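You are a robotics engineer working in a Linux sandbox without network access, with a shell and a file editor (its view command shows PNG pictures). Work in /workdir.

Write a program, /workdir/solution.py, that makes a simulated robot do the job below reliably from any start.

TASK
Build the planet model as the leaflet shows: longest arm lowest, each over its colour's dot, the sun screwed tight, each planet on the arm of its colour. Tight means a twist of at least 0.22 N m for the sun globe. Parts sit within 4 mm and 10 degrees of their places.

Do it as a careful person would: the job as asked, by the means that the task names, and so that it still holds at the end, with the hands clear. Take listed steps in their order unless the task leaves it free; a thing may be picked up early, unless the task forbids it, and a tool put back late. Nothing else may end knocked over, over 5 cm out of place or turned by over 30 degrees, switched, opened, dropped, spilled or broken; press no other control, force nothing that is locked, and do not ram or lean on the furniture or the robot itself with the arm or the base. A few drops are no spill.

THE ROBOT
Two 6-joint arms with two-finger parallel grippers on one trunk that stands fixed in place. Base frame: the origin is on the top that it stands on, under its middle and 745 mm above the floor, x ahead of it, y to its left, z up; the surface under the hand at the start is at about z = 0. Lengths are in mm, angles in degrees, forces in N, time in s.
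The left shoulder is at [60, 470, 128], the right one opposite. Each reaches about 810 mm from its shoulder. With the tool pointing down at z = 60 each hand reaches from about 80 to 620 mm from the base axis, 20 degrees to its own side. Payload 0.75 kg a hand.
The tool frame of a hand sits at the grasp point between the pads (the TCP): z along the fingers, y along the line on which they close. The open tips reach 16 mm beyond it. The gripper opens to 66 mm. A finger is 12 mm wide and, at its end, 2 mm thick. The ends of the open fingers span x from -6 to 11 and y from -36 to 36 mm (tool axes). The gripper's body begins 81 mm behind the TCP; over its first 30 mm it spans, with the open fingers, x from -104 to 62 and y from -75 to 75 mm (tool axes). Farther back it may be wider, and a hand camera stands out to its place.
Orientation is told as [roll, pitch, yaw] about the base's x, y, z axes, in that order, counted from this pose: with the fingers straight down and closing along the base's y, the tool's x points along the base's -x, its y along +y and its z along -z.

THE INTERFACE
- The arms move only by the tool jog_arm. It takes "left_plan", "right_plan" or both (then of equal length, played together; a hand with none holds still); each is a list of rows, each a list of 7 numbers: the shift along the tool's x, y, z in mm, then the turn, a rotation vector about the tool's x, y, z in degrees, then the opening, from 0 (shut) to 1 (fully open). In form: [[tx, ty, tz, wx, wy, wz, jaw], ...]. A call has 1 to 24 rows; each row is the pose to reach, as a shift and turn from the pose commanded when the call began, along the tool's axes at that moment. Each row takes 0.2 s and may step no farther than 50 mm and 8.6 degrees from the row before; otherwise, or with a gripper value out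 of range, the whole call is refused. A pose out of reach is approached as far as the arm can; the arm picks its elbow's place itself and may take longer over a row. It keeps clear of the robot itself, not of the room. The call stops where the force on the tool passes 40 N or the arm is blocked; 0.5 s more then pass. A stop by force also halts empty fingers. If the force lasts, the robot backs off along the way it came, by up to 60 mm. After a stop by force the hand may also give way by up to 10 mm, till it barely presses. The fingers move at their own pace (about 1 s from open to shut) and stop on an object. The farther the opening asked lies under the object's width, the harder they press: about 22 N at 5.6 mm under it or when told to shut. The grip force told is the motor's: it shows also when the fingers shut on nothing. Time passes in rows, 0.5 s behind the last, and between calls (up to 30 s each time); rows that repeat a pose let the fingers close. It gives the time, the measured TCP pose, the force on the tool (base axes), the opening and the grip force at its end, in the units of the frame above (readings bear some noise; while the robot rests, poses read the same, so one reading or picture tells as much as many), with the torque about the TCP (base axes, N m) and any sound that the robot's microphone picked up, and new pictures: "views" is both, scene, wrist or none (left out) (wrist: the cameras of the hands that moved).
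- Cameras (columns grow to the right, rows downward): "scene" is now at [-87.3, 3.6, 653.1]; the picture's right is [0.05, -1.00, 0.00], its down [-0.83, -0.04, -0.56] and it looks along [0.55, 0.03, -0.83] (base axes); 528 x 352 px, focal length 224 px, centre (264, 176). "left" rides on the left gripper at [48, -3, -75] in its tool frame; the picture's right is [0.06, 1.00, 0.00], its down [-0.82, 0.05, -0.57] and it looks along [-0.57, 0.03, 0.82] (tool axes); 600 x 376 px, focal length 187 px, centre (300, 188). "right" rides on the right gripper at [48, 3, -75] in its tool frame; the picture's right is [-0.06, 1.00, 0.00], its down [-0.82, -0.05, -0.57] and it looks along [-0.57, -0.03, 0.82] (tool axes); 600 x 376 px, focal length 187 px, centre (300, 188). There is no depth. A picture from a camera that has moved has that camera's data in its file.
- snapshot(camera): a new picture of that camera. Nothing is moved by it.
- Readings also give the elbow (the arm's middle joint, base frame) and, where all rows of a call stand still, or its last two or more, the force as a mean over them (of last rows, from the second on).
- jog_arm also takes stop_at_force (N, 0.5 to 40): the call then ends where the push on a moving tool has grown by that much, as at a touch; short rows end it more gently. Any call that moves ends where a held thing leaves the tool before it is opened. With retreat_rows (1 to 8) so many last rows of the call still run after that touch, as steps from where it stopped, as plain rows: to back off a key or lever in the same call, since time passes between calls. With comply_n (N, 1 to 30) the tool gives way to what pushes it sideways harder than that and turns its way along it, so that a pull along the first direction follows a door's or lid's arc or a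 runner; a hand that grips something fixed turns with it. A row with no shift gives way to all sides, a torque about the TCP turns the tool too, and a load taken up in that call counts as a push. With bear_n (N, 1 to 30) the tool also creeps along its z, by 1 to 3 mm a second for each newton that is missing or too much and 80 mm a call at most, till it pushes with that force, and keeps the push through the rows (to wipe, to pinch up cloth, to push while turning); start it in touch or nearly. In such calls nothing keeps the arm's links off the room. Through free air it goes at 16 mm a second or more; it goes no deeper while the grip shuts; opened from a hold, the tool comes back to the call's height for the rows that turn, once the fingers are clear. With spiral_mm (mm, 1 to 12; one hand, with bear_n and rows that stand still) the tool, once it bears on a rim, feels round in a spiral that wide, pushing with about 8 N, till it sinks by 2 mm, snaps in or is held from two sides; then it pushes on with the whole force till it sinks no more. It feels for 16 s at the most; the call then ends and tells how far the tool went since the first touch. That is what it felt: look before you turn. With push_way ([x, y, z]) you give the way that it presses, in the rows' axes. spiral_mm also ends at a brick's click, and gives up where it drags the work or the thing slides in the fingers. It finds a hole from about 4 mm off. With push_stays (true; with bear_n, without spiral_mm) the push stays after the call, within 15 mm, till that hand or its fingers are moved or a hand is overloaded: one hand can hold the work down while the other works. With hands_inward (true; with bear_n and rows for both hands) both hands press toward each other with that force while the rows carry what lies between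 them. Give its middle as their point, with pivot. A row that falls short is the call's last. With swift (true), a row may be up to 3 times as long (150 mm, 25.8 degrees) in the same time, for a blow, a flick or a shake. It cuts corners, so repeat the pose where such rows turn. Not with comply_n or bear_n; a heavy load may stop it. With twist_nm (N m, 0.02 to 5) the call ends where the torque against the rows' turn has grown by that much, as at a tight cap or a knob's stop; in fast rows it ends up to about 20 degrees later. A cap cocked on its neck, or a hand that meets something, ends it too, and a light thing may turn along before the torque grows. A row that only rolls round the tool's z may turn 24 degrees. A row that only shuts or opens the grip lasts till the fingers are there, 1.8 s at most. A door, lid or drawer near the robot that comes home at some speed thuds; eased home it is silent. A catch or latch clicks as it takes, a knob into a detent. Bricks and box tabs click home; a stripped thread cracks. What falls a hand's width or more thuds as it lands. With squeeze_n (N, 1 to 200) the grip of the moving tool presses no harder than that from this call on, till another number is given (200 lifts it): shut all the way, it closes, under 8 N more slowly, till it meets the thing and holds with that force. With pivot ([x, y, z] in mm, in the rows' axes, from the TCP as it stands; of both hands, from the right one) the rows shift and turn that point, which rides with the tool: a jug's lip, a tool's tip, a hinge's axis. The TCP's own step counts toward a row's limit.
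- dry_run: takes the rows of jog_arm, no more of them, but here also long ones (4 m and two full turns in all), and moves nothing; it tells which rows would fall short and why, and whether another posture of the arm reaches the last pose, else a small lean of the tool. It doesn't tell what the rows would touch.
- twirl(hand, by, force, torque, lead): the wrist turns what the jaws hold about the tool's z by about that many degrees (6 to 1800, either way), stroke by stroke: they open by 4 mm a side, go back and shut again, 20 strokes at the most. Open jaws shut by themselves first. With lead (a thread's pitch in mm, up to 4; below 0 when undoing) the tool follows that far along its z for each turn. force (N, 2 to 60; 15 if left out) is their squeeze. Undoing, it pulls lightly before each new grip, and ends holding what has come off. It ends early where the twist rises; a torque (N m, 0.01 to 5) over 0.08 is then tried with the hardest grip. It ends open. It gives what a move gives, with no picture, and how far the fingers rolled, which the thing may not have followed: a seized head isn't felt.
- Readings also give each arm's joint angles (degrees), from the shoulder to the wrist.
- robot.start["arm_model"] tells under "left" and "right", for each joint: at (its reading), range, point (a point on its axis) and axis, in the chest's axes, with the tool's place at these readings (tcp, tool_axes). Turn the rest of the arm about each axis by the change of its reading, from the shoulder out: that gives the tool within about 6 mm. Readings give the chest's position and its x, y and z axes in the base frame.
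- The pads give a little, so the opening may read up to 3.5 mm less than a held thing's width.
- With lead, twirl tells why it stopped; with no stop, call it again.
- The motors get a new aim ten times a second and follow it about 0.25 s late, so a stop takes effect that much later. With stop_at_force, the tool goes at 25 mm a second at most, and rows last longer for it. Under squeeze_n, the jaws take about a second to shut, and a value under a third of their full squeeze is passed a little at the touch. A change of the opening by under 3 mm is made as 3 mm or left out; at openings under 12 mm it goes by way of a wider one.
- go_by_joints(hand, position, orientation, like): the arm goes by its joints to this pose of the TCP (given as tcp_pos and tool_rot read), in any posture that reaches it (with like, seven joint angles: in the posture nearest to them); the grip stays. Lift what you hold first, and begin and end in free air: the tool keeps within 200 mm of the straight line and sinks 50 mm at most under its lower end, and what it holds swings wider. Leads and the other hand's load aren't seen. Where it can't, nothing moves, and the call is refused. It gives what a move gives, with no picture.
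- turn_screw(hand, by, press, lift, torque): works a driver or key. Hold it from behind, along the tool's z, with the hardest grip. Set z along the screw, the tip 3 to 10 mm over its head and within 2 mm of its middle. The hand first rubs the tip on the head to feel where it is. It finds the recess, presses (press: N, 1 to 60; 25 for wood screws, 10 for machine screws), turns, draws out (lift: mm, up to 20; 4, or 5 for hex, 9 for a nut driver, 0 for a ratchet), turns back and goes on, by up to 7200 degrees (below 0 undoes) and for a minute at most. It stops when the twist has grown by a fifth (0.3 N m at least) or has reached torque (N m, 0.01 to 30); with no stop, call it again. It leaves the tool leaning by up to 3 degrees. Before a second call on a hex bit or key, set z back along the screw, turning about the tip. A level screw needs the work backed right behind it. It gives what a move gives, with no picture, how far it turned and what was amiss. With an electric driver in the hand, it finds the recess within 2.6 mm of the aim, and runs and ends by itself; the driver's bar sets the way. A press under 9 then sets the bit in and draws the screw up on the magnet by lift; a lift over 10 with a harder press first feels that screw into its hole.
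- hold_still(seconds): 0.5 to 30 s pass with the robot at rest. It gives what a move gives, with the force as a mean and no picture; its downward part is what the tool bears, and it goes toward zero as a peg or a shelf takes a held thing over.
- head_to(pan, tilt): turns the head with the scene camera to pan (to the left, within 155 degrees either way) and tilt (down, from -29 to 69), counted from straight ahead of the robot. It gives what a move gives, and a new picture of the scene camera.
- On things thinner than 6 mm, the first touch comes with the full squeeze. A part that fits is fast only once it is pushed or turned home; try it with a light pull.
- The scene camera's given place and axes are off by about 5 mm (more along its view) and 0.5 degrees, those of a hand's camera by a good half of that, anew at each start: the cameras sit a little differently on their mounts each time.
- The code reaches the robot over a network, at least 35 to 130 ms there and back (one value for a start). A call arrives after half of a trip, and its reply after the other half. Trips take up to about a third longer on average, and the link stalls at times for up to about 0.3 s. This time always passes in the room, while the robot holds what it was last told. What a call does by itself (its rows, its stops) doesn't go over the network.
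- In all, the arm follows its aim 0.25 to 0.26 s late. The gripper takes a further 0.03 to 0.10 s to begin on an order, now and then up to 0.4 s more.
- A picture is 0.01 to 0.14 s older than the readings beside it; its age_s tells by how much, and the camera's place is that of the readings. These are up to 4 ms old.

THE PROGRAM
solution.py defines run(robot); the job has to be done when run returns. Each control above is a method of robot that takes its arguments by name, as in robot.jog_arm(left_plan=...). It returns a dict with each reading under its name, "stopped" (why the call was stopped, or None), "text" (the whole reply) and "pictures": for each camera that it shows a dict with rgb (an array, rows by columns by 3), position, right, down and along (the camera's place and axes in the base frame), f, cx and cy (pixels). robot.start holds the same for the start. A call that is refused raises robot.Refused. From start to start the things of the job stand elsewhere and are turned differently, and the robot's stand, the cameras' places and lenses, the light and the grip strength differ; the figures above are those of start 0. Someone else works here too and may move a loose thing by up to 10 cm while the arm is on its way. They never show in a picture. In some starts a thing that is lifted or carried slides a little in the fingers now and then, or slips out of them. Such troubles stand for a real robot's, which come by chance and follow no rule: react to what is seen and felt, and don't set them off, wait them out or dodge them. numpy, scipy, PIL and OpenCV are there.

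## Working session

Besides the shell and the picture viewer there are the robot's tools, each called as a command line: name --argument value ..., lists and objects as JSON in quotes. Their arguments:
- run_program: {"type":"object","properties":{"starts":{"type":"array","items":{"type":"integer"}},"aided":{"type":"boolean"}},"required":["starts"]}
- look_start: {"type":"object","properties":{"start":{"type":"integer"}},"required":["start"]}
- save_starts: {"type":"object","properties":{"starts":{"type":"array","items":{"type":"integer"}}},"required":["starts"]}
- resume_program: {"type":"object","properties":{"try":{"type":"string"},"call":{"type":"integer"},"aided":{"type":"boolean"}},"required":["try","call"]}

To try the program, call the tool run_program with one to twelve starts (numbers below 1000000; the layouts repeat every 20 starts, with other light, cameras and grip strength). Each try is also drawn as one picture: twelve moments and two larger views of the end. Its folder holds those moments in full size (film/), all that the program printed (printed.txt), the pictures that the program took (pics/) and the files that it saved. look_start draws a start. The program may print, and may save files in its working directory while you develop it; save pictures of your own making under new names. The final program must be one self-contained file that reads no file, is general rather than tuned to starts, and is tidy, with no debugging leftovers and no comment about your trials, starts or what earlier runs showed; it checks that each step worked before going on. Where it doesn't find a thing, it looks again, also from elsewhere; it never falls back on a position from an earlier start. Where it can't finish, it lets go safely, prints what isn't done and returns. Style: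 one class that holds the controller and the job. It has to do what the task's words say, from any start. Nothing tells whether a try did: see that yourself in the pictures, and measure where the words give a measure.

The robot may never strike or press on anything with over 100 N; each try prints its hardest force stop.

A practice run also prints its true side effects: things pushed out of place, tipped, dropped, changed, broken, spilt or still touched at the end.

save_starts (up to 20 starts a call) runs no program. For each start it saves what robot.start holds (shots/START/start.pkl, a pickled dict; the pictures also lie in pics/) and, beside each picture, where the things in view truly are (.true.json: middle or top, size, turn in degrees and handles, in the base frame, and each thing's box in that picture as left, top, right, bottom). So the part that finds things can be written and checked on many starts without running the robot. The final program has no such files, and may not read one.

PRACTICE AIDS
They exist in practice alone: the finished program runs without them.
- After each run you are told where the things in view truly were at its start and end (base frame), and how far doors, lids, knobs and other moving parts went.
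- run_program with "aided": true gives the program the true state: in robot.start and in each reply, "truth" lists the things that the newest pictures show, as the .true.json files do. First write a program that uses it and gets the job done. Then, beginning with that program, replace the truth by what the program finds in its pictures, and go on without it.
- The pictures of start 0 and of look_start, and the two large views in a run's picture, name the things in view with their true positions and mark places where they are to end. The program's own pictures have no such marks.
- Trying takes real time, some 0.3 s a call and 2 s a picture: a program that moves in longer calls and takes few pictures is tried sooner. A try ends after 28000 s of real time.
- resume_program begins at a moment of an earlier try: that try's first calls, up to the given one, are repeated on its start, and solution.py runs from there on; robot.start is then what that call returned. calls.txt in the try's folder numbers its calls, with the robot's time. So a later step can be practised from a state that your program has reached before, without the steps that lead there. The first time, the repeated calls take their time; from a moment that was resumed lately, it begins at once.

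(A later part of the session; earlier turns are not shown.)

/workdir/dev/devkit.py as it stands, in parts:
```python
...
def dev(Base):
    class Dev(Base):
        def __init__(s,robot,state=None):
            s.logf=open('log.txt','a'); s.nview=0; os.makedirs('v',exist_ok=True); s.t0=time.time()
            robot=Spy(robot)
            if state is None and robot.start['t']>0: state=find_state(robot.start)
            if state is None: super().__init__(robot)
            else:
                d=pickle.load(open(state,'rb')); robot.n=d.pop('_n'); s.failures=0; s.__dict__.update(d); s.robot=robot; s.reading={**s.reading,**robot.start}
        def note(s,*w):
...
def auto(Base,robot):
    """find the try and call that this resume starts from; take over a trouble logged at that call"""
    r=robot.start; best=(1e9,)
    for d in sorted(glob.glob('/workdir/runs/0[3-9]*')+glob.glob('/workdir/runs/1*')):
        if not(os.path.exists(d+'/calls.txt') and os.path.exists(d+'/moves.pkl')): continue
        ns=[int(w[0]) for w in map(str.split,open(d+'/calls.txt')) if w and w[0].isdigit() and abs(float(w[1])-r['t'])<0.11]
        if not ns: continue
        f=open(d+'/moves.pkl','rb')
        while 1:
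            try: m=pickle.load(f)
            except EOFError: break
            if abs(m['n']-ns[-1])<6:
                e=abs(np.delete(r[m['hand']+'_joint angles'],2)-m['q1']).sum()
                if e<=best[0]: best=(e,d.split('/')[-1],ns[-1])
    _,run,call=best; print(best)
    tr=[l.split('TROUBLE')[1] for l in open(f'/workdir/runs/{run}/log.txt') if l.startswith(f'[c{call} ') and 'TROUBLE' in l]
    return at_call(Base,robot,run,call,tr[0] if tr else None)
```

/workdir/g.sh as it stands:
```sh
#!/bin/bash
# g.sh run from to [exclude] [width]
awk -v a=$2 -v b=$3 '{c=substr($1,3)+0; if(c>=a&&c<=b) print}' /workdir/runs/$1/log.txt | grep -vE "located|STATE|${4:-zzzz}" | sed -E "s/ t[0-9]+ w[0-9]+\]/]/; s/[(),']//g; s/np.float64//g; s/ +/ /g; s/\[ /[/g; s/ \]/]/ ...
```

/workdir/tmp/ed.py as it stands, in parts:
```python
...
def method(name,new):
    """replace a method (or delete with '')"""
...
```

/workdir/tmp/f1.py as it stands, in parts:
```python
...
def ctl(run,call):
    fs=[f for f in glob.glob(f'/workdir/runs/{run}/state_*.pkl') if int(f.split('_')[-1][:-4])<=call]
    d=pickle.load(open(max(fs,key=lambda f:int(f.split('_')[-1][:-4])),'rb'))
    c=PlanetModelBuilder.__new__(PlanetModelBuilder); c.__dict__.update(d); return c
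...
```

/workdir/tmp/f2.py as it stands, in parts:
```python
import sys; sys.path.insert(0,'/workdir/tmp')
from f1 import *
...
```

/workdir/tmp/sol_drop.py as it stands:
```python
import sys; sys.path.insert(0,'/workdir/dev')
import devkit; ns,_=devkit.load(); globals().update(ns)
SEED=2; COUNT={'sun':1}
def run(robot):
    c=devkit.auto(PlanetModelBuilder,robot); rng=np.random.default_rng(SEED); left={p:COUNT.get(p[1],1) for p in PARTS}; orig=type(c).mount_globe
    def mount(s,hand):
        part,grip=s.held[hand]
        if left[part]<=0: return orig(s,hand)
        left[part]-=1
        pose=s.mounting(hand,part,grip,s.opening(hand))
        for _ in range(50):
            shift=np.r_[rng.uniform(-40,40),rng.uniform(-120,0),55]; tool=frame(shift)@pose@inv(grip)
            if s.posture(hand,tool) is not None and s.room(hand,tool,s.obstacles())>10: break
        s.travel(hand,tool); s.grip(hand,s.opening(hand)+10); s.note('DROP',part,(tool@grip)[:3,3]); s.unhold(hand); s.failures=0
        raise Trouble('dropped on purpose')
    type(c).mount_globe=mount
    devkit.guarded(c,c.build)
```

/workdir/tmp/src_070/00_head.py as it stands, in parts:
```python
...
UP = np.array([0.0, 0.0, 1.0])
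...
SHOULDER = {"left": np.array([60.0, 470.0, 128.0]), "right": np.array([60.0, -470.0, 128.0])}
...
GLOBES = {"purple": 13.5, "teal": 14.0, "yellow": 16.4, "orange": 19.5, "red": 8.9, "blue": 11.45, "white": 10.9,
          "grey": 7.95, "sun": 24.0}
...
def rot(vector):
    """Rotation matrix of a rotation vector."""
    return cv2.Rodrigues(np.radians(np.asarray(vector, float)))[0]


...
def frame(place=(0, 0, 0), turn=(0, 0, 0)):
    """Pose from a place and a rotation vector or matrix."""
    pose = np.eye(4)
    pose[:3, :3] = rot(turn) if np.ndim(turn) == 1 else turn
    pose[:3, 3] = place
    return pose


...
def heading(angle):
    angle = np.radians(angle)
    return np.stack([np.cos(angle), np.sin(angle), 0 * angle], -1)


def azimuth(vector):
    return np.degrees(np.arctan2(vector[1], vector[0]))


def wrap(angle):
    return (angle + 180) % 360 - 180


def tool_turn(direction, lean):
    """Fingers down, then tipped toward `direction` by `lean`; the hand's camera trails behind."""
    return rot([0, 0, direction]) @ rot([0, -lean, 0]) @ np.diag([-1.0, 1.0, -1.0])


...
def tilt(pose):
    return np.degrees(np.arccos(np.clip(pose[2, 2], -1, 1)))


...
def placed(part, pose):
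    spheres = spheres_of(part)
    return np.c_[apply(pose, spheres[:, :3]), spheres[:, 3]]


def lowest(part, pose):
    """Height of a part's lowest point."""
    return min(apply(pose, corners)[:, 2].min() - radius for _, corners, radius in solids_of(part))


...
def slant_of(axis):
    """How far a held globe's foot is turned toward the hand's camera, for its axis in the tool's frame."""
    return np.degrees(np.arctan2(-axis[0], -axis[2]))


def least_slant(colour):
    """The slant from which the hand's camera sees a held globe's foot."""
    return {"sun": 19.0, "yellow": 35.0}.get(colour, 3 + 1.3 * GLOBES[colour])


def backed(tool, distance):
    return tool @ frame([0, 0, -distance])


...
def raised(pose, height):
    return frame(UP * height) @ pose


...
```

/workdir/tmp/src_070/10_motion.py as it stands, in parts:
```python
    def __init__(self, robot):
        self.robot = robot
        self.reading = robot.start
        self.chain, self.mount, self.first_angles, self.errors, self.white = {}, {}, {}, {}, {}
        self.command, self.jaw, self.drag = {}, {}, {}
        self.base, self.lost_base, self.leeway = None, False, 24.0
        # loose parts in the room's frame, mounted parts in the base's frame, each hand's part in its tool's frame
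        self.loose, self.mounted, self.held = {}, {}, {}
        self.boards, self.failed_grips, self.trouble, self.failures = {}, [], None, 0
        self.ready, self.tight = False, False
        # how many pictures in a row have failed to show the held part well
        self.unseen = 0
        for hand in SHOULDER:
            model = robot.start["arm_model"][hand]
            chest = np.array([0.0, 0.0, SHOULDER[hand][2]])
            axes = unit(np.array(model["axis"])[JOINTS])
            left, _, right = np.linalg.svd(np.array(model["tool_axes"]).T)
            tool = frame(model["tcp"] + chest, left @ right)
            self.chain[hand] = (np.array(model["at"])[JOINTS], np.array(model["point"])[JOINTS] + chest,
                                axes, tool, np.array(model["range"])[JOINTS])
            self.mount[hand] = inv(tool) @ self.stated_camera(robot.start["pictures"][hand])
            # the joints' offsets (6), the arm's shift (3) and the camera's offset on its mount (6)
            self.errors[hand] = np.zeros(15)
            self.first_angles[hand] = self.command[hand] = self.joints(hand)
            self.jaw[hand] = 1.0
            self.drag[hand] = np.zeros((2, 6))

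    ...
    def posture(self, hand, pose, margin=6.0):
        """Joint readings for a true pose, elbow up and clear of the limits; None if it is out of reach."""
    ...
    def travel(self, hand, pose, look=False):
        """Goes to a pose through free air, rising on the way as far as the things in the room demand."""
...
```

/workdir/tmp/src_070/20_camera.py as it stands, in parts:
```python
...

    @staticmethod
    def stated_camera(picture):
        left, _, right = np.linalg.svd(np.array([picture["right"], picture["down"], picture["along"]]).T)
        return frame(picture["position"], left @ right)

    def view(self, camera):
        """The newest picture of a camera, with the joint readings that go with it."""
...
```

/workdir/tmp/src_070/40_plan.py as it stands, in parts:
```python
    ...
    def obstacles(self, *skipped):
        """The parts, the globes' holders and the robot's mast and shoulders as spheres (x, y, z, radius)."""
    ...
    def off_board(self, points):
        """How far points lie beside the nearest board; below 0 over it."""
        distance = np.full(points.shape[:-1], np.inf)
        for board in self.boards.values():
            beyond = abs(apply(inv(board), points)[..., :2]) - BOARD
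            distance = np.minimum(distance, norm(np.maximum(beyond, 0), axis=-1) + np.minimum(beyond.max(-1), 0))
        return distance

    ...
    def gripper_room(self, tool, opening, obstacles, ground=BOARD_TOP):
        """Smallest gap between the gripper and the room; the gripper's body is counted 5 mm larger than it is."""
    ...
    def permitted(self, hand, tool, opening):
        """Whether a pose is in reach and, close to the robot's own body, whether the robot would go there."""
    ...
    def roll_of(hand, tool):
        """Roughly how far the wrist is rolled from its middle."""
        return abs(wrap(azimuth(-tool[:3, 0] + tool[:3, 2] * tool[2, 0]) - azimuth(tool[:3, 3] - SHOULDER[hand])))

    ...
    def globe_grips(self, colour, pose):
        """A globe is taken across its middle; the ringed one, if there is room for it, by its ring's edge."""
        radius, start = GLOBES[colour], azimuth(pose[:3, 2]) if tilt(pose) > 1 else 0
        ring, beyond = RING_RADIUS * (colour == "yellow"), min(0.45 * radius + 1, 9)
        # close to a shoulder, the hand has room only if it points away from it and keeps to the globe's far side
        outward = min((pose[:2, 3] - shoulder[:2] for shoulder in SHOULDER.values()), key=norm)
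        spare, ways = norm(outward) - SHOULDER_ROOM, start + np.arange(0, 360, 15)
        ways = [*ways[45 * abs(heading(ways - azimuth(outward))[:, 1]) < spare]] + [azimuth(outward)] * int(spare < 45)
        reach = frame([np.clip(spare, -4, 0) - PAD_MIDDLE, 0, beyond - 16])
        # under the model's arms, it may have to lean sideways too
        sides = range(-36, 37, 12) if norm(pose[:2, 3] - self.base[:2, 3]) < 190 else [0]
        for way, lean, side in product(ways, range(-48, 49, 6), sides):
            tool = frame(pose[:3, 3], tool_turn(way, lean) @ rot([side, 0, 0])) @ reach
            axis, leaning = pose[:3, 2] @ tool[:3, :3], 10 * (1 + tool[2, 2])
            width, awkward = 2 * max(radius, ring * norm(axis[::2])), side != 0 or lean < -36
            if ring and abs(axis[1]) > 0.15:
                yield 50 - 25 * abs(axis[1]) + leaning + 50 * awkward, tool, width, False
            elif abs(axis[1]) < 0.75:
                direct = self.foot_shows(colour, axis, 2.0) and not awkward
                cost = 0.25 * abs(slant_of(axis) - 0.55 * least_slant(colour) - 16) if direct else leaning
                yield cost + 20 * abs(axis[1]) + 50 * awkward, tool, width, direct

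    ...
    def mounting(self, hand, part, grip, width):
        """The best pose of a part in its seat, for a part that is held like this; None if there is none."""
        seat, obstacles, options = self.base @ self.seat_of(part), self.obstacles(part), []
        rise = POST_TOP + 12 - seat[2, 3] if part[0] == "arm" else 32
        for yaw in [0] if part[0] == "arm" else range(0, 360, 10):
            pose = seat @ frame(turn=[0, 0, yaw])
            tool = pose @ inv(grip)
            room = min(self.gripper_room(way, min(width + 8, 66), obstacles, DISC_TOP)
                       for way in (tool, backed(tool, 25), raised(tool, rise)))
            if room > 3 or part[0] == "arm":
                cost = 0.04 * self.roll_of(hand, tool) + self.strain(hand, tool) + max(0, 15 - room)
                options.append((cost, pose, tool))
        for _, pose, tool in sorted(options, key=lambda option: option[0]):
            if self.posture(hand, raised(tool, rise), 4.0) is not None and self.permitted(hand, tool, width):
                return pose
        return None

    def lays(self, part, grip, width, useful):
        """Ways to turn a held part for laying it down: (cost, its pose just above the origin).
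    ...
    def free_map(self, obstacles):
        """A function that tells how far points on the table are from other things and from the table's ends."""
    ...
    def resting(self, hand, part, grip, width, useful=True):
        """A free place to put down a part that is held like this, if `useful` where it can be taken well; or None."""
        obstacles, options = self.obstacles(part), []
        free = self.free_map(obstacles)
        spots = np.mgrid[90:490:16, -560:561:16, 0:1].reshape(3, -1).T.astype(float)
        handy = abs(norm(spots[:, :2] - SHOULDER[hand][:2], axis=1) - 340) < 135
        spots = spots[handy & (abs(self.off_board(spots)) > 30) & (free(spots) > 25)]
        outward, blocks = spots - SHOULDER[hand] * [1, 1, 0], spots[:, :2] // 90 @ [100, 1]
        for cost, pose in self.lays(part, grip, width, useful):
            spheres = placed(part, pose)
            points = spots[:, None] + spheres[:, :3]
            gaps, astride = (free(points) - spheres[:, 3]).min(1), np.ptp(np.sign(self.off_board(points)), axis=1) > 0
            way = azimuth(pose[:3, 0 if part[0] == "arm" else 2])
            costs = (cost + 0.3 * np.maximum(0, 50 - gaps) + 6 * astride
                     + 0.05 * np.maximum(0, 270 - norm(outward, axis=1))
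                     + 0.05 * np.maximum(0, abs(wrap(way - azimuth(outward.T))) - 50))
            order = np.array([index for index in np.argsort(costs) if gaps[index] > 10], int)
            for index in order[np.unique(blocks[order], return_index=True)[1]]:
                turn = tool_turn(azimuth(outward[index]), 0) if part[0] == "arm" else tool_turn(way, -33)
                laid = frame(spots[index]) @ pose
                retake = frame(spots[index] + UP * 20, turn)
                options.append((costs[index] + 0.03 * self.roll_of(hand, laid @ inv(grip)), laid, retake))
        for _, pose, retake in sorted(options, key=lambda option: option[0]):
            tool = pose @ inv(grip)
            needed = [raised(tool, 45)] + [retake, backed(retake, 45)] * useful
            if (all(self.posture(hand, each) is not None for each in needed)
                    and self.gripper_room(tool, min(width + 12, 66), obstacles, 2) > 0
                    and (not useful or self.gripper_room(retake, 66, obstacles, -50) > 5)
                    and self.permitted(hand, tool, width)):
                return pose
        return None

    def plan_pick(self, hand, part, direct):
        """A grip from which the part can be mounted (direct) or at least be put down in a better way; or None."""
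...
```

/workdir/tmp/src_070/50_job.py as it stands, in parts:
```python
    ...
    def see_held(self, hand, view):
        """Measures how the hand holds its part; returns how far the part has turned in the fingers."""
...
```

```bash
cd /workdir && cat > tmp/e71.py <<'E'
import sys; sys.path.insert(0,'/workdir/tmp'); from ed import *
sub('00','''def backed(tool, distance):''','''def most_slant(colour):
    """The slant up to which the hand's camera can tell how a held globe's foot points."""
    return 46.0 if colour == "sun" else 58.0


def backed(tool, distance):''')
sub('40','side != 0 or lean < -36','side != 0 or lean < -42')
sub('40','''                direct = self.foot_shows(colour, axis, 2.0) and not awkward
                cost = 0.25 * abs(slant_of(axis) - 0.55 * least_slant(colour) - 16) if direct else leaning
''','''                # a lying globe's tilt shows poorly, so a grip that seems somewhat too slanted is still worth a try
                slant, excess = slant_of(axis), max(0, slant_of(axis) + 8 - most_slant(colour))
                direct = abs(axis[1]) < 0.27 and slant > least_slant(colour) and excess < 18 and not awkward
                cost = 0.25 * abs(slant - 0.55 * least_slant(colour) - 16) + 2 * excess if direct else leaning
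''')
method('foot_shows','''
    @staticmethod
    def foot_shows(colour, axis):
        """Whether the hand's camera has a good view of a held globe's foot, for its axis in the tool's frame."""
        return abs(axis[1]) < 0.35 and least_slant(colour) - 4 < slant_of(axis) < most_slant(colour)
''')
sub('10','''        self.boards, self.failed_grips, self.trouble, self.failures = {}, [], None, 0
''','''        self.boards, self.trouble, self.failures = {}, None, 0
        # the grips that have failed and the poses in which parts were put down, each with its part
        self.failed_grips, self.laid = [], []
''')
sub('40','''        for cost, pose in self.lays(part, grip, width, useful):
''','''        used = sum(norm(spots - pose[:3, 3], axis=1) < 70 for other, pose in self.laid if other == part)
        for cost, pose in self.lays(part, grip, width, useful):
''')
sub('40','+ 6 * astride\n','+ 6 * astride + 5 * used\n')
sub('40','''                    and self.permitted(hand, tool, width)):
                return pose
        return None

    def plan_pick''','''                    and all(self.permitted(hand, each, width) for each in [tool] + needed[1:])):
                return pose
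        return None

    def plan_pick''')
sub('40','tool_turn(way, -33)','tool_turn(way, -36)')
sub('50','''        tool = pose @ inv(grip)
        self.see_held(hand, self.travel(hand, raised(tool, 45), look=True))
''','''        tool = pose @ inv(grip)
        self.laid.append((part, pose))
        self.see_held(hand, self.travel(hand, raised(tool, 45), look=True))
''')
E
python tmp/e71.py && python dev/build.py && cat > tmp/f6.py <<'E'
import sys; sys.path.insert(0,'/workdir/tmp')
from f2 import *
import f1; globals().update(f1.ns)
c=ctl('064_start2046',440); c.note=lambda *a:None; c.held={}; c.laid=[]; c.permitted=lambda h,t,o:c.posture(h,t) is not None
print('retake room',c.gripper_room(frame([139,-200,20],tool_turn(80,-36)),66,np.array([[900,900,0,1.]]),-50))
for col in GLOBES:
  out=[]
  for t in (55,66,74,80,88,96,104,114):
    part=('globe',col); old=c.loose.get(part)
    p=frame([139,-200,GLOBES[col]-.5],heading(170)*t); 
    if col=='yellow': p=raised(p,-lowest(part,p))
    c.loose[part]=p
    r=c.plan_pick('right',part,True)
    out.append((t,None if r is None else round(slant_of(p[:3,2]@r[0][:3,:3]))))
    c.loose[part]=old
  print(col,out)
E
python tmp/f6.py
```

```text
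2207 lines; longest 120 over 130: 0
retake room 5.155151741573221
purple [(55, 49), (66, 35), (74, 43), (80, 50), (88, 52), (96, 60), (104, None), (114, None)]
teal [(55, 49), (66, 35), (74, 43), (80, 50), (88, 52), (96, 60), (104, None), (114, None)]
yellow [(55, 49), (66, 54), (74, 62), (80, None), (88, None), (96, None), (104, None), (114, None)]
orange [(55, 49), (66, 29), (74, 37), (80, 44), (88, 52), (96, 60), (104, None), (114, None)]
red [(55, 49), (66, 35), (74, 43), (80, 50), (88, 52), (96, 60), (104, None), (114, None)]
blue [(55, 49), (66, 35), (74, 43), (80, 50), (88, 52), (96, 60), (104, None), (114, None)]
white [(55, 49), (66, 35), (74, 43), (80, 50), (88, 52), (96, 60), (104, None), (114, None)]
grey [(55, 49), (66, 35), (74, 43), (80, 50), (88, None), (96, None), (104, None), (114, None)]
sun [(55, 24), (66, 29), (74, 37), (80, 44), (88, 52), (96, None), (104, None), (114, None)]
```

```bash
cd /workdir && cat > tmp/f7.py <<'E'
import sys; sys.path.insert(0,'/workdir/tmp')
from f2 import *
import f1; globals().update(f1.ns)
c=ctl('064_start2046',440); c.note=lambda *a:None; c.held={}; c.laid=[]; c.permitted=lambda h,t,o:c.posture(h,t) is not None
print(c.chain['right'][4].T)
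for col,t in (('blue',66),('sun',80)):
    part=('globe',col); p=frame([139,-200,GLOBES[col]-.5],heading(170)*t); c.loose[part]=p; ob=c.obstacles(part); print(azimuth(p[:3,2]))
    for cost,tool,w,d in c.globe_grips(col,p):
        ax=p[:3,2]@tool[:3,:3]
        if d and ax[1]>-0.1:
            a=c.posture('right',tool,-30)
            print(col,round(slant_of(ax)),round(ax[1],2),round(cost,1),[round(c.gripper_room(backed(tool,b),w+16,ob,-50),1) for b in (0,45)],[c.posture('right',backed(tool,b)) is not None for b in (0,45)],None if a is None else a.round(),round(c.roll_of('right',tool)),c.mounting('right',part,inv(tool)@p,w) is not None)
    del c.loose[part]
E
python tmp/f7.py
```

```text
[[-175. -104.    2. -175. -105. -175.]
 [ 175.   70.  178.  175.  126.  175.]]
80.00000000000001
blue 24 -0.0 0.5 [np.float64(-12.8), np.float64(-11.5)] [True, True] [ 77.  30. 101.  -6.  93.  -1.] 6 True
blue 30 -0.0 1.0 [np.float64(-8.5), np.float64(-11.5)] [True, True] [ 77.  26. 105.  -6.  87.  -1.] 6 True
blue 36 -0.0 2.5 [np.float64(-8.5), np.float64(-11.5)] [True, True] [ 77.  21. 109.  -5.  81.  -1.] 6 True
blue 42 -0.0 4.0 [np.float64(-11.1), np.float64(-11.5)] [True, True] [ 76.  17. 113.  -5.  75.  -1.] 6 True
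blue 48 -0.0 5.5 [np.float64(-10.9), np.float64(-4.5)] [True, True] [ 76.  13. 118.  -5.  68.  -1.] 6 True
blue 54 -0.0 15.0 [np.float64(2.9), np.float64(12.7)] [True, True] [ 76.  10. 122.  -5.  62.  -2.] 6 True
blue 60 -0.0 28.5 [np.float64(15.3), np.float64(31.3)] [True, True] [ 76.   6. 127.  -4.  55.  -2.] 6 True
blue 66 -0.0 42.0 [np.float64(26.3), np.float64(49.9)] [True, True] [ 75.   2. 131.  -4.  48.  -3.] 6 True
blue 23 0.24 5.4 [np.float64(-12.8), np.float64(-10.8)] [True, True] [ 72.  29. 101.   1.  93.   7.] 8 True
blue 29 0.24 5.6 [np.float64(-8.5), np.float64(-9.6)] [True, True] [ 72.  25. 105.   1.  87.   7.] 8 True
blue 35 0.24 7.1 [np.float64(-8.5), np.float64(-9.6)] [True, True] [ 73.  21. 109.   0.  81.   8.] 8 True
blue 41 0.24 8.6 [np.float64(-9.6), np.float64(-9.6)] [True, True] [ 73.  17. 113.  -0.  74.   8.] 9 True
blue 47 0.24 10.1 [np.float64(-9.6), np.float64(-3.5)] [True, True] [ 73.  13. 118.  -1.  68.   9.] 9 True
blue 53 0.24 18.1 [np.float64(0.4), np.float64(11.8)] [True, True] [ 74.   9. 122.  -1.  62.   9.] 9 True
blue 59 0.24 31.6 [np.float64(12.6), np.float64(29.9)] [True, True] [ 75.   6. 127.  -2.  55.  10.] 9 True
blue 65 0.24 45.1 [np.float64(23.7), np.float64(48.3)] [True, True] [ 75.   2. 131.  -4.  48.  12.] 9 True
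80.00000000000001
sun 38 -0.0 2.9 [np.float64(-8.5), np.float64(-11.5)] [True, True] [ 77.  28. 101.  -6.  94.  -1.] 6 True
sun 44 -0.0 16.4 [np.float64(-8.5), np.float64(-11.5)] [True, True] [ 77.  24. 105.  -6.  88.  -1.] 6 True
sun 50 -0.0 29.9 [np.float64(-9.6), np.float64(-11.5)] [True, True] [ 77.  20. 109.  -5.  82.  -1.] 6 True
sun 56 -0.0 43.4 [np.float64(-11.5), np.float64(-6.9)] [True, True] [ 76.  16. 113.  -5.  76.  -1.] 6 True
sun 38 0.25 7.9 [np.float64(-8.5), np.float64(-9.6)] [True, True] [ 72.  28. 101.   1.  94.   7.] 9 True
sun 44 0.25 20.7 [np.float64(-8.5), np.float64(-9.6)] [True, True] [ 72.  24. 105.   1.  88.   7.] 9 True
sun 50 0.25 34.2 [np.float64(-9.5), np.float64(-9.6)] [True, True] [ 73.  20. 109.   0.  82.   8.] 9 True
sun 56 0.25 47.7 [np.float64(-9.6), np.float64(-5.5)] [True, True] [ 73.  16. 113.  -0.  76.   8.] 9 True
```

```bash
cd /workdir && cat > tmp/e72.py <<'E'
import sys; sys.path.insert(0,'/workdir/tmp'); from ed import *
method('resting','''
    def resting(self, hand, part, grip, width, useful=True):
        """A free place to put down a part that is held like this, if `useful` where it can be taken well; or None.

        A globe may roll a little when it is let go, so room to spare for taking it again is preferred.
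        """
        obstacles, options = self.obstacles(part), []
        free = self.free_map(obstacles)
        spots = np.mgrid[90:490:16, -560:561:16, 0:1].reshape(3, -1).T.astype(float)
        handy = abs(norm(spots[:, :2] - SHOULDER[hand][:2], axis=1) - 340) < 135
        spots = spots[handy & (abs(self.off_board(spots)) > 30) & (free(spots) > 25)]
        outward, blocks = spots - SHOULDER[hand] * [1, 1, 0], spots[:, :2] // 90 @ [100, 1]
        used = sum(norm(spots - pose[:3, 3], axis=1) < 70 for other, pose in self.laid if other == part)
        spares = (45, 20, 0) if useful and part[0] == "globe" else (0,)
        for cost, pose in self.lays(part, grip, width, useful):
            spheres = placed(part, pose)
            points = spots[:, None] + spheres[:, :3]
            gaps, astride = (free(points) - spheres[:, 3]).min(1), np.ptp(np.sign(self.off_board(points)), axis=1) > 0
            way = azimuth(pose[:3, 0 if part[0] == "arm" else 2])
            costs = (cost + 0.3 * np.maximum(0, 50 - gaps) + 6 * astride + 5 * used
                     + 0.05 * np.maximum(0, 270 - norm(outward, axis=1))
                     + 0.05 * np.maximum(0, abs(wrap(way - azimuth(outward.T))) - 50))
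            order = np.array([index for index in np.argsort(costs) if gaps[index] > 10], int)
            for index in order[np.unique(blocks[order], return_index=True)[1]]:
                turn = tool_turn(azimuth(outward[index]), 0) if part[0] == "arm" else tool_turn(way, -36)
                laid, retake = frame(spots[index]) @ pose, frame(spots[index] + UP * 22, turn)
                total = costs[index] + 0.03 * self.roll_of(hand, laid @ inv(grip))
                options += [(total - 0.25 * spare, laid, retake, spare) for spare in spares]
        for _, pose, retake, spare in sorted(options, key=lambda option: option[0]):
            tool, retakes = pose @ inv(grip), [retake, backed(retake, 45)] * useful
            if (all(self.gripper_room(each, 66, obstacles + [0, 0, 0, spare], -50) > 5 for each in retakes)
                    and self.gripper_room(tool, min(width + 12, 66), obstacles, 2) > 0
                    and all(self.posture(hand, each) is not None for each in [raised(tool, 45), *retakes])
                    and all(self.permitted(hand, each, width) for each in [tool, *retakes])):
                return pose
        return None
''')
E
python tmp/e72.py && python dev/build.py && cat > tmp/f8.py <<'E'
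import sys,time; sys.path.insert(0,'/workdir/tmp')
from f2 import *
import f1; globals().update(f1.ns)
import os
runs=[r for r in sorted(os.listdir('runs')) if r>='046' and os.path.exists(f'runs/{r}/states.txt')]
n=0
for run in runs:
  for l in open(f'runs/{run}/states.txt'):
    c=ctl(run,int(l.split()[0]))
    if len(c.mounted)==8 and not c.held and len(c.boards)==2: break
  else: continue
  c.note=lambda *a:None; c.laid=[]; c.permitted=lambda h,t,o:c.posture(h,t) is not None; c.failed_grips=[]
  for col,t in (('sun',78),('grey',76),('yellow',61)):
    part=('globe',col); old=c.loose.get(part); t0=time.time()
    grip=frame([2,0,7],np.diag([-1.,1,-1])@rot([0,70,0]))
    w=54 if col=='yellow' else 2*GLOBES[col]
    p=c.resting('right',part,grip,w); t1=time.time()-t0
    if p is None: print(run,col,None); continue
    az=azimuth(p[:3,2]); out=[]
    for da,sh in ((0,0),(25,-15),(-25,15)):
        q=frame(p[:3,3]*[1,1,0]+heading(az+90)*sh+UP*(GLOBES[col]-.5),heading(az+da+90)*t)
        if col=='yellow': q=raised(q,-lowest(part,q))
        c.loose[part]=q; r=c.plan_pick('right',part,True)
        out.append(None if r is None else round(slant_of(q[:3,2]@r[0][:3,:3])))
    c.loose[part]=old
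    print(run,col,round(slant_of(grip[:3,2])),p[:2,3].round(),round(az),round(tilt(p)),out,round(t1,1))
E
python tmp/f8.py
```

```text
2210 lines; longest 120 over 130: 0
046_start162 sun 70 [ 138. -160.] 180 65 [36, 36, 36] 0.3
046_start162 grey 70 [ 122. -128.] -140 65 [46, 46, 46] 0.4
046_start162 yellow 70 [ 138. -144.] -160 65 [37, 37, 37] 0.4
046_start163 sun 70 [ 346. -432.] -60 65 [36, 36, 36] 0.2
046_start163 grey 70 [ 346. -432.] -80 65 [46, 46, 46] 0.2
046_start163 yellow 70 [ 346. -432.] -80 65 [37, 37, 37] 0.2
046_start165 sun 70 [ 394. -400.] -20 65 [42, 42, 36] 0.2
046_start165 grey 70 [ 346. -416.] -40 65 [46, 46, 46] 0.1
046_start165 yellow 70 [ 346. -400.] -40 65 [37, 37, 37] 0.2
046_start166 sun 70 [ 138. -192.] 180 65 [36, 36, 36] 0.2
046_start166 grey 70 [ 458. -416.] -80 65 [46, 46, 46] 0.2
046_start166 yellow 70 [ 138. -192.] 180 65 [37, 37, 37] 0.3
046_start167 sun 70 [ 138. -192.] 180 65 [36, 36, 36] 0.2
046_start167 grey 70 [ 122. -192.] 180 65 [46, 46, 46] 0.3
046_start167 yellow 70 [ 138. -192.] 180 65 [37, 37, 37] 0.3
046_start168 sun 70 [ 138. -160.] 180 65 [36, 36, 36] 0.3
046_start168 grey 70 [ 122. -192.] 180 65 [46, 46, 46] 0.3
046_start168 yellow 70 [ 138. -192.] 180 65 [37, 37, 37] 0.4
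046_start169 sun 70 [ 138. -160.] 180 65 [36, 36, 36] 0.2
046_start169 grey 70 [ 122. -192.] 180 65 [46, 46, 46] 0.2
046_start169 yellow 70 [ 138. -192.] 180 65 [37, 37, 37] 0.3
046_start171 sun 70 [ 442. -400.] -60 65 [42, 42, 36] 0.2
046_start171 grey 70 [ 394. -416.] -40 65 [46, 46, 46] 0.1
046_start171 yellow 70 [ 346. -416.] -40 65 [37, 37, 37] 0.2
046_start173 sun 70 [ 138. -272.] 160 65 [36, 36, 36] 0.2
046_start173 grey 70 [ 458. -432.] -80 65 [46, 46, 46] 0.2
046_start173 yellow 70 [ 138. -272.] 160 65 [37, 37, 37] 0.3
046_start174 sun 70 [ 458. -432.] -80 65 [36, 36, 36] 0.2
046_start174 grey 70 [ 458. -432.] -80 65 [46, 46, 46] 0.2
046_start174 yellow 70 [ 458. -432.] -80 65 [37, 37, 37] 0.3
046_start176 sun 70 [ 378. -432.] -40 65 [36, 36, 36] 0.2
046_start176 grey 70 [ 458. -432.] -80 65 [46, 46, 46] 0.2
046_start176 yellow 70 [ 346. -432.] -80 65 [37, 37, 37] 0.2
046_start178 sun 70 [ 138. -192.] 180 65 [36, 36, 36] 0.2
046_start178 grey 70 [ 346. -432.] -80 65 [46, 46, 46] 0.2
046_start178 yellow 70 [ 138. -192.] 180 65 [37, 37, 37] 0.2
064_start2046 sun 70 [ 138. -192.] 180 65 [36, 36, 36] 0.2
064_start2046 grey 70 [ 458. -416.] -80 65 [46, 46, 46] 0.2
064_start2046 yellow 70 [ 138. -192.] 180 65 [37, 37, 37] 0.2
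068_start2046 sun 70 [ 138. -192.] 180 65 [36, 36, 36] 0.2
068_start2046 grey 70 [ 458. -416.] -80 65 [46, 46, 46] 0.2
068_start2046 yellow 70 [ 346. -432.] -80 65 [37, 37, 37] 0.2
069_start2046 sun 70 [ 138. -192.] 180 65 [36, 36, 36] 0.2
069_start2046 grey 70 [ 458. -416.] -80 65 [46, 46, 46] 0.2
069_start2046 yellow 70 [ 346. -432.] -80 65 [37, 37, 37] 0.3
```

```bash
cd /workdir && sed -i 's/s.failures=0; s.__dict__/s.failures=0; s.laid=[]; s.__dict__/' dev/devkit.py && sed -i "s/^SEED=2; COUNT={'sun':1}/SEED=5; COUNT={'sun':2}/" tmp/sol_drop.py && cp tmp/sol_drop.py solution.py && cat runs/064_start2046/states.txt | cut -d' ' -f1 | tr '\n' ' '
```

```text
38 57 61 65 85 110 130 154 179 199 216 236 260 275 291 307 329 345 384 401 423 440 448 464 471 483 514 589 604 636 657 675 692 723 740 778 795 798 805 821 852 869 908 928 957 975 1002 1007 1009 
```

resume_program --try "064_start2046" --call 423 --aided true

```text
start 2046: the program crashed; ended at 738 s after 0 calls; force stops 0; side effects: none; picture: runs/071_start2046/film.png
truly, at the start (base frame, mm): planet model base middle [344.0, 36.0, 60.0], turned -82.0 degrees; purple planet arm middle [293.0, 362.0, 55.0], turned -3.0 degrees; neptune globe middle [473.0, -202.0, 27.0], turned -146.0 degrees; teal planet arm middle [291.0, 478.0, 50.0], turned -3.0 degrees; uranus globe middle [236.0, -381.0, 28.0], turned 59.0 degrees; yellow planet arm middle [275.0, 305.0, 44.0], turned -3.0 degrees; saturn globe middle [340.0, -265.0, 33.0], turned 180.0 degrees; orange planet arm middle [272.0, 421.0, 39.0], turned -3.0 degrees; jupiter globe middle [354.0, -139.0, 26.0], turned 12.0 degrees; red planet arm middle [438.0, 413.0, 33.0], turned 177.0 degrees; mars globe middle [284.0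, -208.0, 23.0], turned 154.0 degrees; blue planet arm middle [392.0, 232.0, 20.0], turned -163.0 degrees; earth globe middle [323.0, -326.0, 25.0], turned -22.0 degrees; white planet arm middle [454.0, 471.0, 22.0], turned 177.0 degrees; venus globe middle [200.0, -302.0, 25.0], turned -77.0 degrees; grey planet arm middle [455.0, 354.0, 17.0], turned 177.0 degrees
truly, at the end (base frame, mm): planet model base middle [250.0, -4.0, 60.0], turned 153.0 degrees; purple planet arm middle [184.0, 31.0, 65.0], turned 153.0 degrees; neptune globe middle [473.0, -202.0, 27.0], turned -146.0 degrees; teal planet arm middle [310.0, -33.0, 71.0], turned -27.0 degrees; uranus globe middle [236.0, -381.0, 28.0], turned 59.0 degrees; yellow planet arm middle [253.0, -62.0, 76.0], turned -87.0 degrees; saturn globe middle [340.0, -265.0, 33.0], turned 180.0 degrees; orange planet arm middle [247.0, 47.0, 81.0], turned 94.0 degrees; jupiter globe middle [354.0, -139.0, 26.0], turned 12.0 degrees; red planet arm middle [215.0, -27.0, 87.0], turned -147.0 degrees; mars globe middle [284.0, -208.0, 23.0], turned 154.0 degrees; blue planet arm middle [281.0, 16.0, 92.0], turned 34.0 degrees; earth globe middle [323.0, -326.0, 25.0], turned -22.0 degrees; white planet arm middle [224.0, 10.0, 98.0], turned 153.0 degrees; venus globe middle [200.0, -302.0, 25.0], turned -77.0 degrees; grey planet arm middle [271.0, -14.0, 103.0], turned -27.0 degrees
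(np.float64(0.257976803340882), '068_start2046', 423)
Traceback (most recent call last):
  File "solution.py", line 5, in run
    c=devkit.auto(PlanetModelBuilder,robot); rng=np.random.default_rng(SEED); left={p:COUNT.get(p[1],1) for p in PARTS}; orig=type(c).mount_globe
  File "/workdir/dev/devkit.py", line 87, in auto
    return at_call(Base,robot,run,call,tr[0] if tr else None)
  File "/workdir/dev/devkit.py", line 63, in at_call
    c=dev(Base)(robot,max(fs,key=lambda f:int(f.split('_')[-1][:-4]))); f=open(f'/workdir/runs/{run}/moves.pkl','rb')
                      ~~~^^^^^^^^^^^^^^^^^^^^^^^^^^^^^^^^^^^^^^^^^^^^
ValueError: max() iterable argument is empty
```

```bash
cd /workdir && python - <<'E'
s=open('dev/devkit.py').read()
s=s.replace("        if not ns: continue\n","        if not ns or not any(int(f.split('_')[-1][:-4])<=ns[-1] for f in glob.glob(d+'/state_*.pkl')): continue\n")
open('dev/devkit.py','w').write(s)
E
```

```text
(no output)
```

resume_program --try "064_start2046" --call 423 --aided true

```text
start 2046: the program ran to its end; ended at 6551 s after 2801 calls; force stops 3, the hardest at 50 N; side effects: none; picture: runs/072_start2046/film.png
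truly, at the start (base frame, mm): planet model base middle [344.0, 36.0, 60.0], turned -82.0 degrees; purple planet arm middle [293.0, 362.0, 55.0], turned -3.0 degrees; neptune globe middle [473.0, -202.0, 27.0], turned -146.0 degrees; teal planet arm middle [291.0, 478.0, 50.0], turned -3.0 degrees; uranus globe middle [236.0, -381.0, 28.0], turned 59.0 degrees; yellow planet arm middle [275.0, 305.0, 44.0], turned -3.0 degrees; saturn globe middle [340.0, -265.0, 33.0], turned 180.0 degrees; orange planet arm middle [272.0, 421.0, 39.0], turned -3.0 degrees; jupiter globe middle [354.0, -139.0, 26.0], turned 12.0 degrees; red planet arm middle [438.0, 413.0, 33.0], turned 177.0 degrees; mars globe middle [284.0, -208.0, 23.0], turned 154.0 degrees; blue planet arm middle [392.0, 232.0, 20.0], turned -163.0 degrees; earth globe middle [323.0, -326.0, 25.0], turned -22.0 degrees; white planet arm middle [454.0, 471.0, 22.0], turned 177.0 degrees; venus globe middle [200.0, -302.0, 25.0], turned -77.0 degrees; grey planet arm middle [455.0, 354.0, 17.0], turned 177.0 degrees
truly, at the end (base frame, mm): planet model base middle [239.0, -26.0, 60.0], turned 108.0 degrees; purple planet arm middle [218.0, 46.0, 65.0], turned 107.0 degrees; neptune globe middle [194.0, 123.0, 121.0], turned -15.0 degrees; teal planet arm middle [259.0, -90.0, 71.0], turned -72.0 degrees; uranus globe middle [282.0, -160.0, 121.0], turned 148.0 degrees; yellow planet arm middle [200.0, -70.0, 76.0], turned -132.0 degrees; orange planet arm middle [272.0, 13.0, 82.0], turned 50.0 degrees; jupiter globe middle [309.0, 57.0, 127.0], turned 97.0 degrees; red planet arm middle [197.0, -19.0, 87.0], turned 170.0 degrees; mars globe middle [148.0, -10.0, 116.0], turned -96.0 degrees; blue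 planet arm middle [275.0, -33.0, 92.0], turned -11.0 degrees; earth globe middle [276.0, -8.0, 27.0], turned -130.0 degrees; white planet arm middle [230.0, 2.0, 98.0], turned 108.0 degrees; venus globe middle [219.0, 36.0, 118.0], turned -102.0 degrees; grey planet arm middle [246.0, -48.0, 103.0], turned -72.0 degrees; sun globe middle [239.0, -26.0, 137.0], turned 163.0 degrees
(np.float64(0.2584540122960699), '064_start2046', 423)
Gave up on the blue globe: the blue globe is nowhere to be seen
Gave up on the yellow globe: no grip serves to mount it
Gave up on the purple globe: there is no way to take the purple globe
Gave up on the blue globe: the blue globe isn't where it was
Gave up on the yellow globe: the yellow globe is nowhere to be seen
Not done: the blue globe, the yellow globe
```

```bash
cd /workdir && python dev/build.py && cp tmp/final.py solution.py && ./g.sh 072_start2046 423 3300 "zzz" 125 | grep -E "TROUBLE|DROP|put down|pick |mounted|END|base (slid|carried)" | sed -E 's/(pick globe [a-z]+) \[[^]]*\] \[[^]]*\]/\1/; s/\.[0-9]+//g' | head -170
```

```text
2210 lines; longest 120 over 130: 0
[c429 v104] pick globe sun [459 -122 21] 0 78
[c444 v106] put down globe sun [138 -190 23] 74
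[c455 v109] pick globe sun [139 -192 23] 0 102
[c468 v111] put down globe sun [441 -432 22] 68
[c477 v114] pick globe sun [443 -432 22] 0 94
[c492 v116] put down globe sun [379 -433 29] 54
[c500 v119] pick globe sun [380 -433 22] 0 72
[c511 v120] DROP globe sun [275 -27 199]
[c511 v120] TROUBLE dropped on purpose
[c525 v125] pick globe sun [359 -103 22] 0 70
[c544 v127] put down globe sun [121 -129 25] 63
[c558 v130] pick globe sun [122 -128 22] 0 84
[c573 v131] DROP globe sun [252 -90 199]
[c573 v131] TROUBLE dropped on purpose
[c578 v133] TROUBLE the sun isnt where it was
[c599 v142] pick globe sun [25 -333 24] 0 81
[c622 v147] mounted globe sun [-0 -0 -1] 0
[c705 v159] pick globe grey [431 -203 27] 0 0
[c718 v160] DROP globe grey [263 -105 175]
[c718 v160] TROUBLE dropped on purpose
[c729 v165] pick globe grey [320 -130 8] 0 88
[c746 v167] put down globe grey [345 -432 8] 64
[c755 v170] pick globe grey [346 -433 7] 0 79
[c795 v175] mounted globe grey [0 -0 0] 0
[c806 v178] pick globe white [208 -306 32] 0 0
[c821 v179] DROP globe white [186 -91 177]
[c821 v179] TROUBLE dropped on purpose
[c838 v184] pick globe white [-48 -285 12] 0 65
[c853 v185] TROUBLE the right hand was stopped: out of reach
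[c862 v186] TROUBLE the right hand was stopped: out of reach
[c894 v193] mounted globe white [-0 -1 0] 0
[c901 v196] pick globe blue [331 -328 31] 0 0
[c915 v197] DROP globe blue [282 36 178]
[c915 v197] TROUBLE dropped on purpose
[c924 v200] TROUBLE the blue globe is no longer where it was
[c930 v202] TROUBLE the blue globe isnt where it was
[c964 v220] TROUBLE the blue globe isnt where it was
[c993 v240] TROUBLE the blue globe isnt where it was
[c1025 v262] TROUBLE there is no way to take the blue globe
[c1035 v265] TROUBLE the blue globe isnt where it was
[c1060 v279] TROUBLE the blue globe isnt where it was
[c1102 v307] TROUBLE the blue globe isnt where it was
[c1135 v331] TROUBLE the blue globe is nowhere to be seen
[c1169 v355] TROUBLE the blue globe is nowhere to be seen
[c1178 v358] pick globe red [290 -211 29] 0 0
[c1192 v359] DROP globe red [188 -150 176]
[c1192 v359] TROUBLE dropped on purpose
[c1202 v362] pick globe red [169 -158 8] 0 79
[c1241 v369] mounted globe red [0 -0 0] 0
[c1246 v372] pick globe orange [457 -129 19] 0 111
[c1263 v374] put down globe orange [136 -190 20] 86
[c1275 v377] pick globe orange [134 -190 20] 0 88
[c1290 v378] DROP globe orange [241 98 187]
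[c1290 v378] TROUBLE dropped on purpose
[c1312 v385] pick globe orange [105 36 19] 0 65
[c1329 v387] TROUBLE the left hand was stopped: stopped in row 7 left hand: the force on the tool passed its limit at 50 N th
[c1337 v389] put down globe orange [283 240 20] 64
[c1347 v392] pick globe orange [285 237 20] 0 64
[c1355 v392] TROUBLE the left hand was stopped: stopped in row 7 left hand: the force on the tool passed its limit at 44 N th
[c1363 v395] pick globe orange [285 237 19] 0 63
[c1371 v395] TROUBLE the left hand was stopped: stopped in row 6 left hand: the force on the tool passed its limit at 46 N th
[c1380 v398] pick globe orange [284 236 20] 0 62
[c1396 v400] TROUBLE the bases dots dont show
[c1418 v404] base carried [301 75 5] [2 6 -21]
[c1422 v404] base slid [242 -28 1] [10 20 -1]
[c1457 v411] TROUBLE the orange globe has moved in the fingers
[c1465 v413] put down globe orange [344 144 24] 30
[c1475 v416] pick globe orange [337 143 20] 0 64
[c1533 v425] mounted globe orange [-0 0 1] 0
[c1540 v428] pick globe yellow [347 -267 40] 0 0
[c1555 v429] DROP globe yellow [187 -136 184]
[c1555 v429] TROUBLE dropped on purpose
[c1566 v434] pick globe yellow [216 -174 26] 0 44
[c1581 v436] put down globe yellow [345 -433 25] 73
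[c1589 v439] pick globe yellow [344 -433 21] 0 154
[c1605 v441] put down globe yellow [152 -270 25] 109
[c1618 v444] pick globe yellow [130 -249 18] 0 28
[c1635 v446] put down globe yellow [424 -420 26] 97
[c1643 v449] pick globe yellow [420 -461 21] 0 163
[c1660 v451] put down globe yellow [151 -269 24] 117
[c1675 v454] TROUBLE the yellow globe is no longer where it was
[c1688 v457] pick globe yellow [118 -262 17] 0 29
[c1702 v459] put down globe yellow [135 -209 19] 126
[c1711 v462] pick globe yellow [137 -207 18] 0 30
[c1726 v464] put down globe yellow [425 -417 29] 86
[c1735 v467] pick globe yellow [427 -458 17] 0 29
[c1750 v469] put down globe yellow [364 -436 27] 87
[c1759 v472] pick globe yellow [382 -471 17] 0 32
[c1775 v474] put down globe yellow [285 -452 26] 112
[c1789 v477] pick globe yellow [289 -454 17] 0 28
[c1805 v479] put down globe yellow [137 -207 19] 125
[c1814 v482] pick globe yellow [140 -205 18] 0 31
[c1830 v484] put down globe yellow [149 -271 26] 86
[c1847 v487] pick globe yellow [108 -263 18] 0 28
[c1858 v489] put down globe yellow [347 -435 28] 85
[c1870 v494] pick globe yellow [361 -483 17] 0 28
[c1886 v496] put down globe yellow [425 -419 28] 84
[c1904 v501] pick globe teal [245 -385 35] 0 0
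[c1916 v502] DROP globe teal [270 -222 182]
[c1916 v502] TROUBLE dropped on purpose
[c1925 v505] pick globe teal [291 -188 21] 0 59
[c1939 v507] put down globe teal [153 -274 12] 64
[c1951 v510] pick globe teal [154 -272 12] 0 61
[c1974 v515] mounted globe teal [0 0 -0] 0
[c1979 v518] pick globe purple [479 -202 33.] 0 0
[c1993 v519] DROP globe purple [207 5 182]
[c1993 v519] TROUBLE dropped on purpose
[c1999 v521] TROUBLE the purple globe isnt where it was
[c2030 v537] TROUBLE there is no way to take the purple globe
[c2038 v538] TROUBLE the purple globe isnt where it was
[c2075 v555] TROUBLE the purple globe isnt where it was
[c2105 v571] TROUBLE there is no way to take the purple globe
[c2120 v575] TROUBLE there is no way to take the purple globe
[c2134 v579] TROUBLE there is no way to take the purple globe
[c2149 v583] TROUBLE there is no way to take the purple globe
[c2236 v608] TROUBLE there is no way to take the purple globe
[c2252 v612] TROUBLE there is no way to take the purple globe
[c2304 v621] TROUBLE the blue globe isnt where it was
[c2335 v641] TROUBLE the blue globe isnt where it was
[c2356 v655] TROUBLE the blue globe isnt where it was
[c2387 v675] TROUBLE the blue globe isnt where it was
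[c2417 v695] TROUBLE the blue globe isnt where it was
[c2432 v703] TROUBLE the blue globe isnt where it was
[c2463 v723] TROUBLE the blue globe isnt where it was
[c2494 v743] TROUBLE the blue globe isnt where it was
[c2525 v764] TROUBLE the blue globe is no longer where it was
[c2532 v766] TROUBLE the blue globe isnt where it was
[c2552 v780] TROUBLE the blue globe isnt where it was
[c2562 v783] pick globe red [181 211 9] 0 68
[c2576 v785] put down globe red [393 191 8] 62
[c2585 v788] pick globe red [392 190 9] 0 69
[c2605 v791] TROUBLE the red globe has moved in the fingers
[c2614 v793] put down globe red [332 225 20] 11
[c2623 v796] pick globe red [338 235 9] 0 61
[c2667 v803] mounted globe red [0 -0 0] 0
[c2674 v806] pick globe yellow [416 -470 21] 0 158
[c2688 v808] put down globe yellow [283 -434 25] 112
[c2701 v811] pick globe yellow [288 -449 17] 0 37
[c2720 v813] put down globe yellow [106 -145 23] 63
[c2733 v816] pick globe yellow [115 -144 18] 0 29
[c2749 v817] TROUBLE the right hand was stopped: stopped in row 7 right hand: the held thing left the tool; the commanded pos
[c2756 v819] TROUBLE the yellow globe isnt where it was
[c2789 v843] TROUBLE the yellow globe is nowhere to be seen
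[c2819 v863] TROUBLE the yellow globe isnt where it was
[c2853 v887] TROUBLE the yellow globe is nowhere to be seen
[c2887 v911] TROUBLE the yellow globe is nowhere to be seen
[c2921 v935] TROUBLE the yellow globe is nowhere to be seen
[c2951 v955] TROUBLE the yellow globe isnt where it was
[c2985 v979] TROUBLE the yellow globe is nowhere to be seen
[c3015 v999] TROUBLE the yellow globe isnt where it was
[c3049 v1023] TROUBLE the yellow globe is nowhere to be seen
[c3062 v1027] TROUBLE there is no way to take the purple globe
[c3081 v1031] TROUBLE there is no way to take the purple globe
[c3090 v1033] TROUBLE the purple globe isnt where it was
[c3112 v1046] TROUBLE the purple globe isnt where it was
[c3149 v1063] pick globe purple [178 13 35] 0 0
[c3160 v1065] TROUBLE the purple globe has moved in the fingers
[c3167 v1067] put down globe purple [457 224 13] 62
[c3175 v1070] pick globe purple [455 223 13] 0 63
[c3216 v1075] mounted globe purple [-0 -0 -0] 0
```

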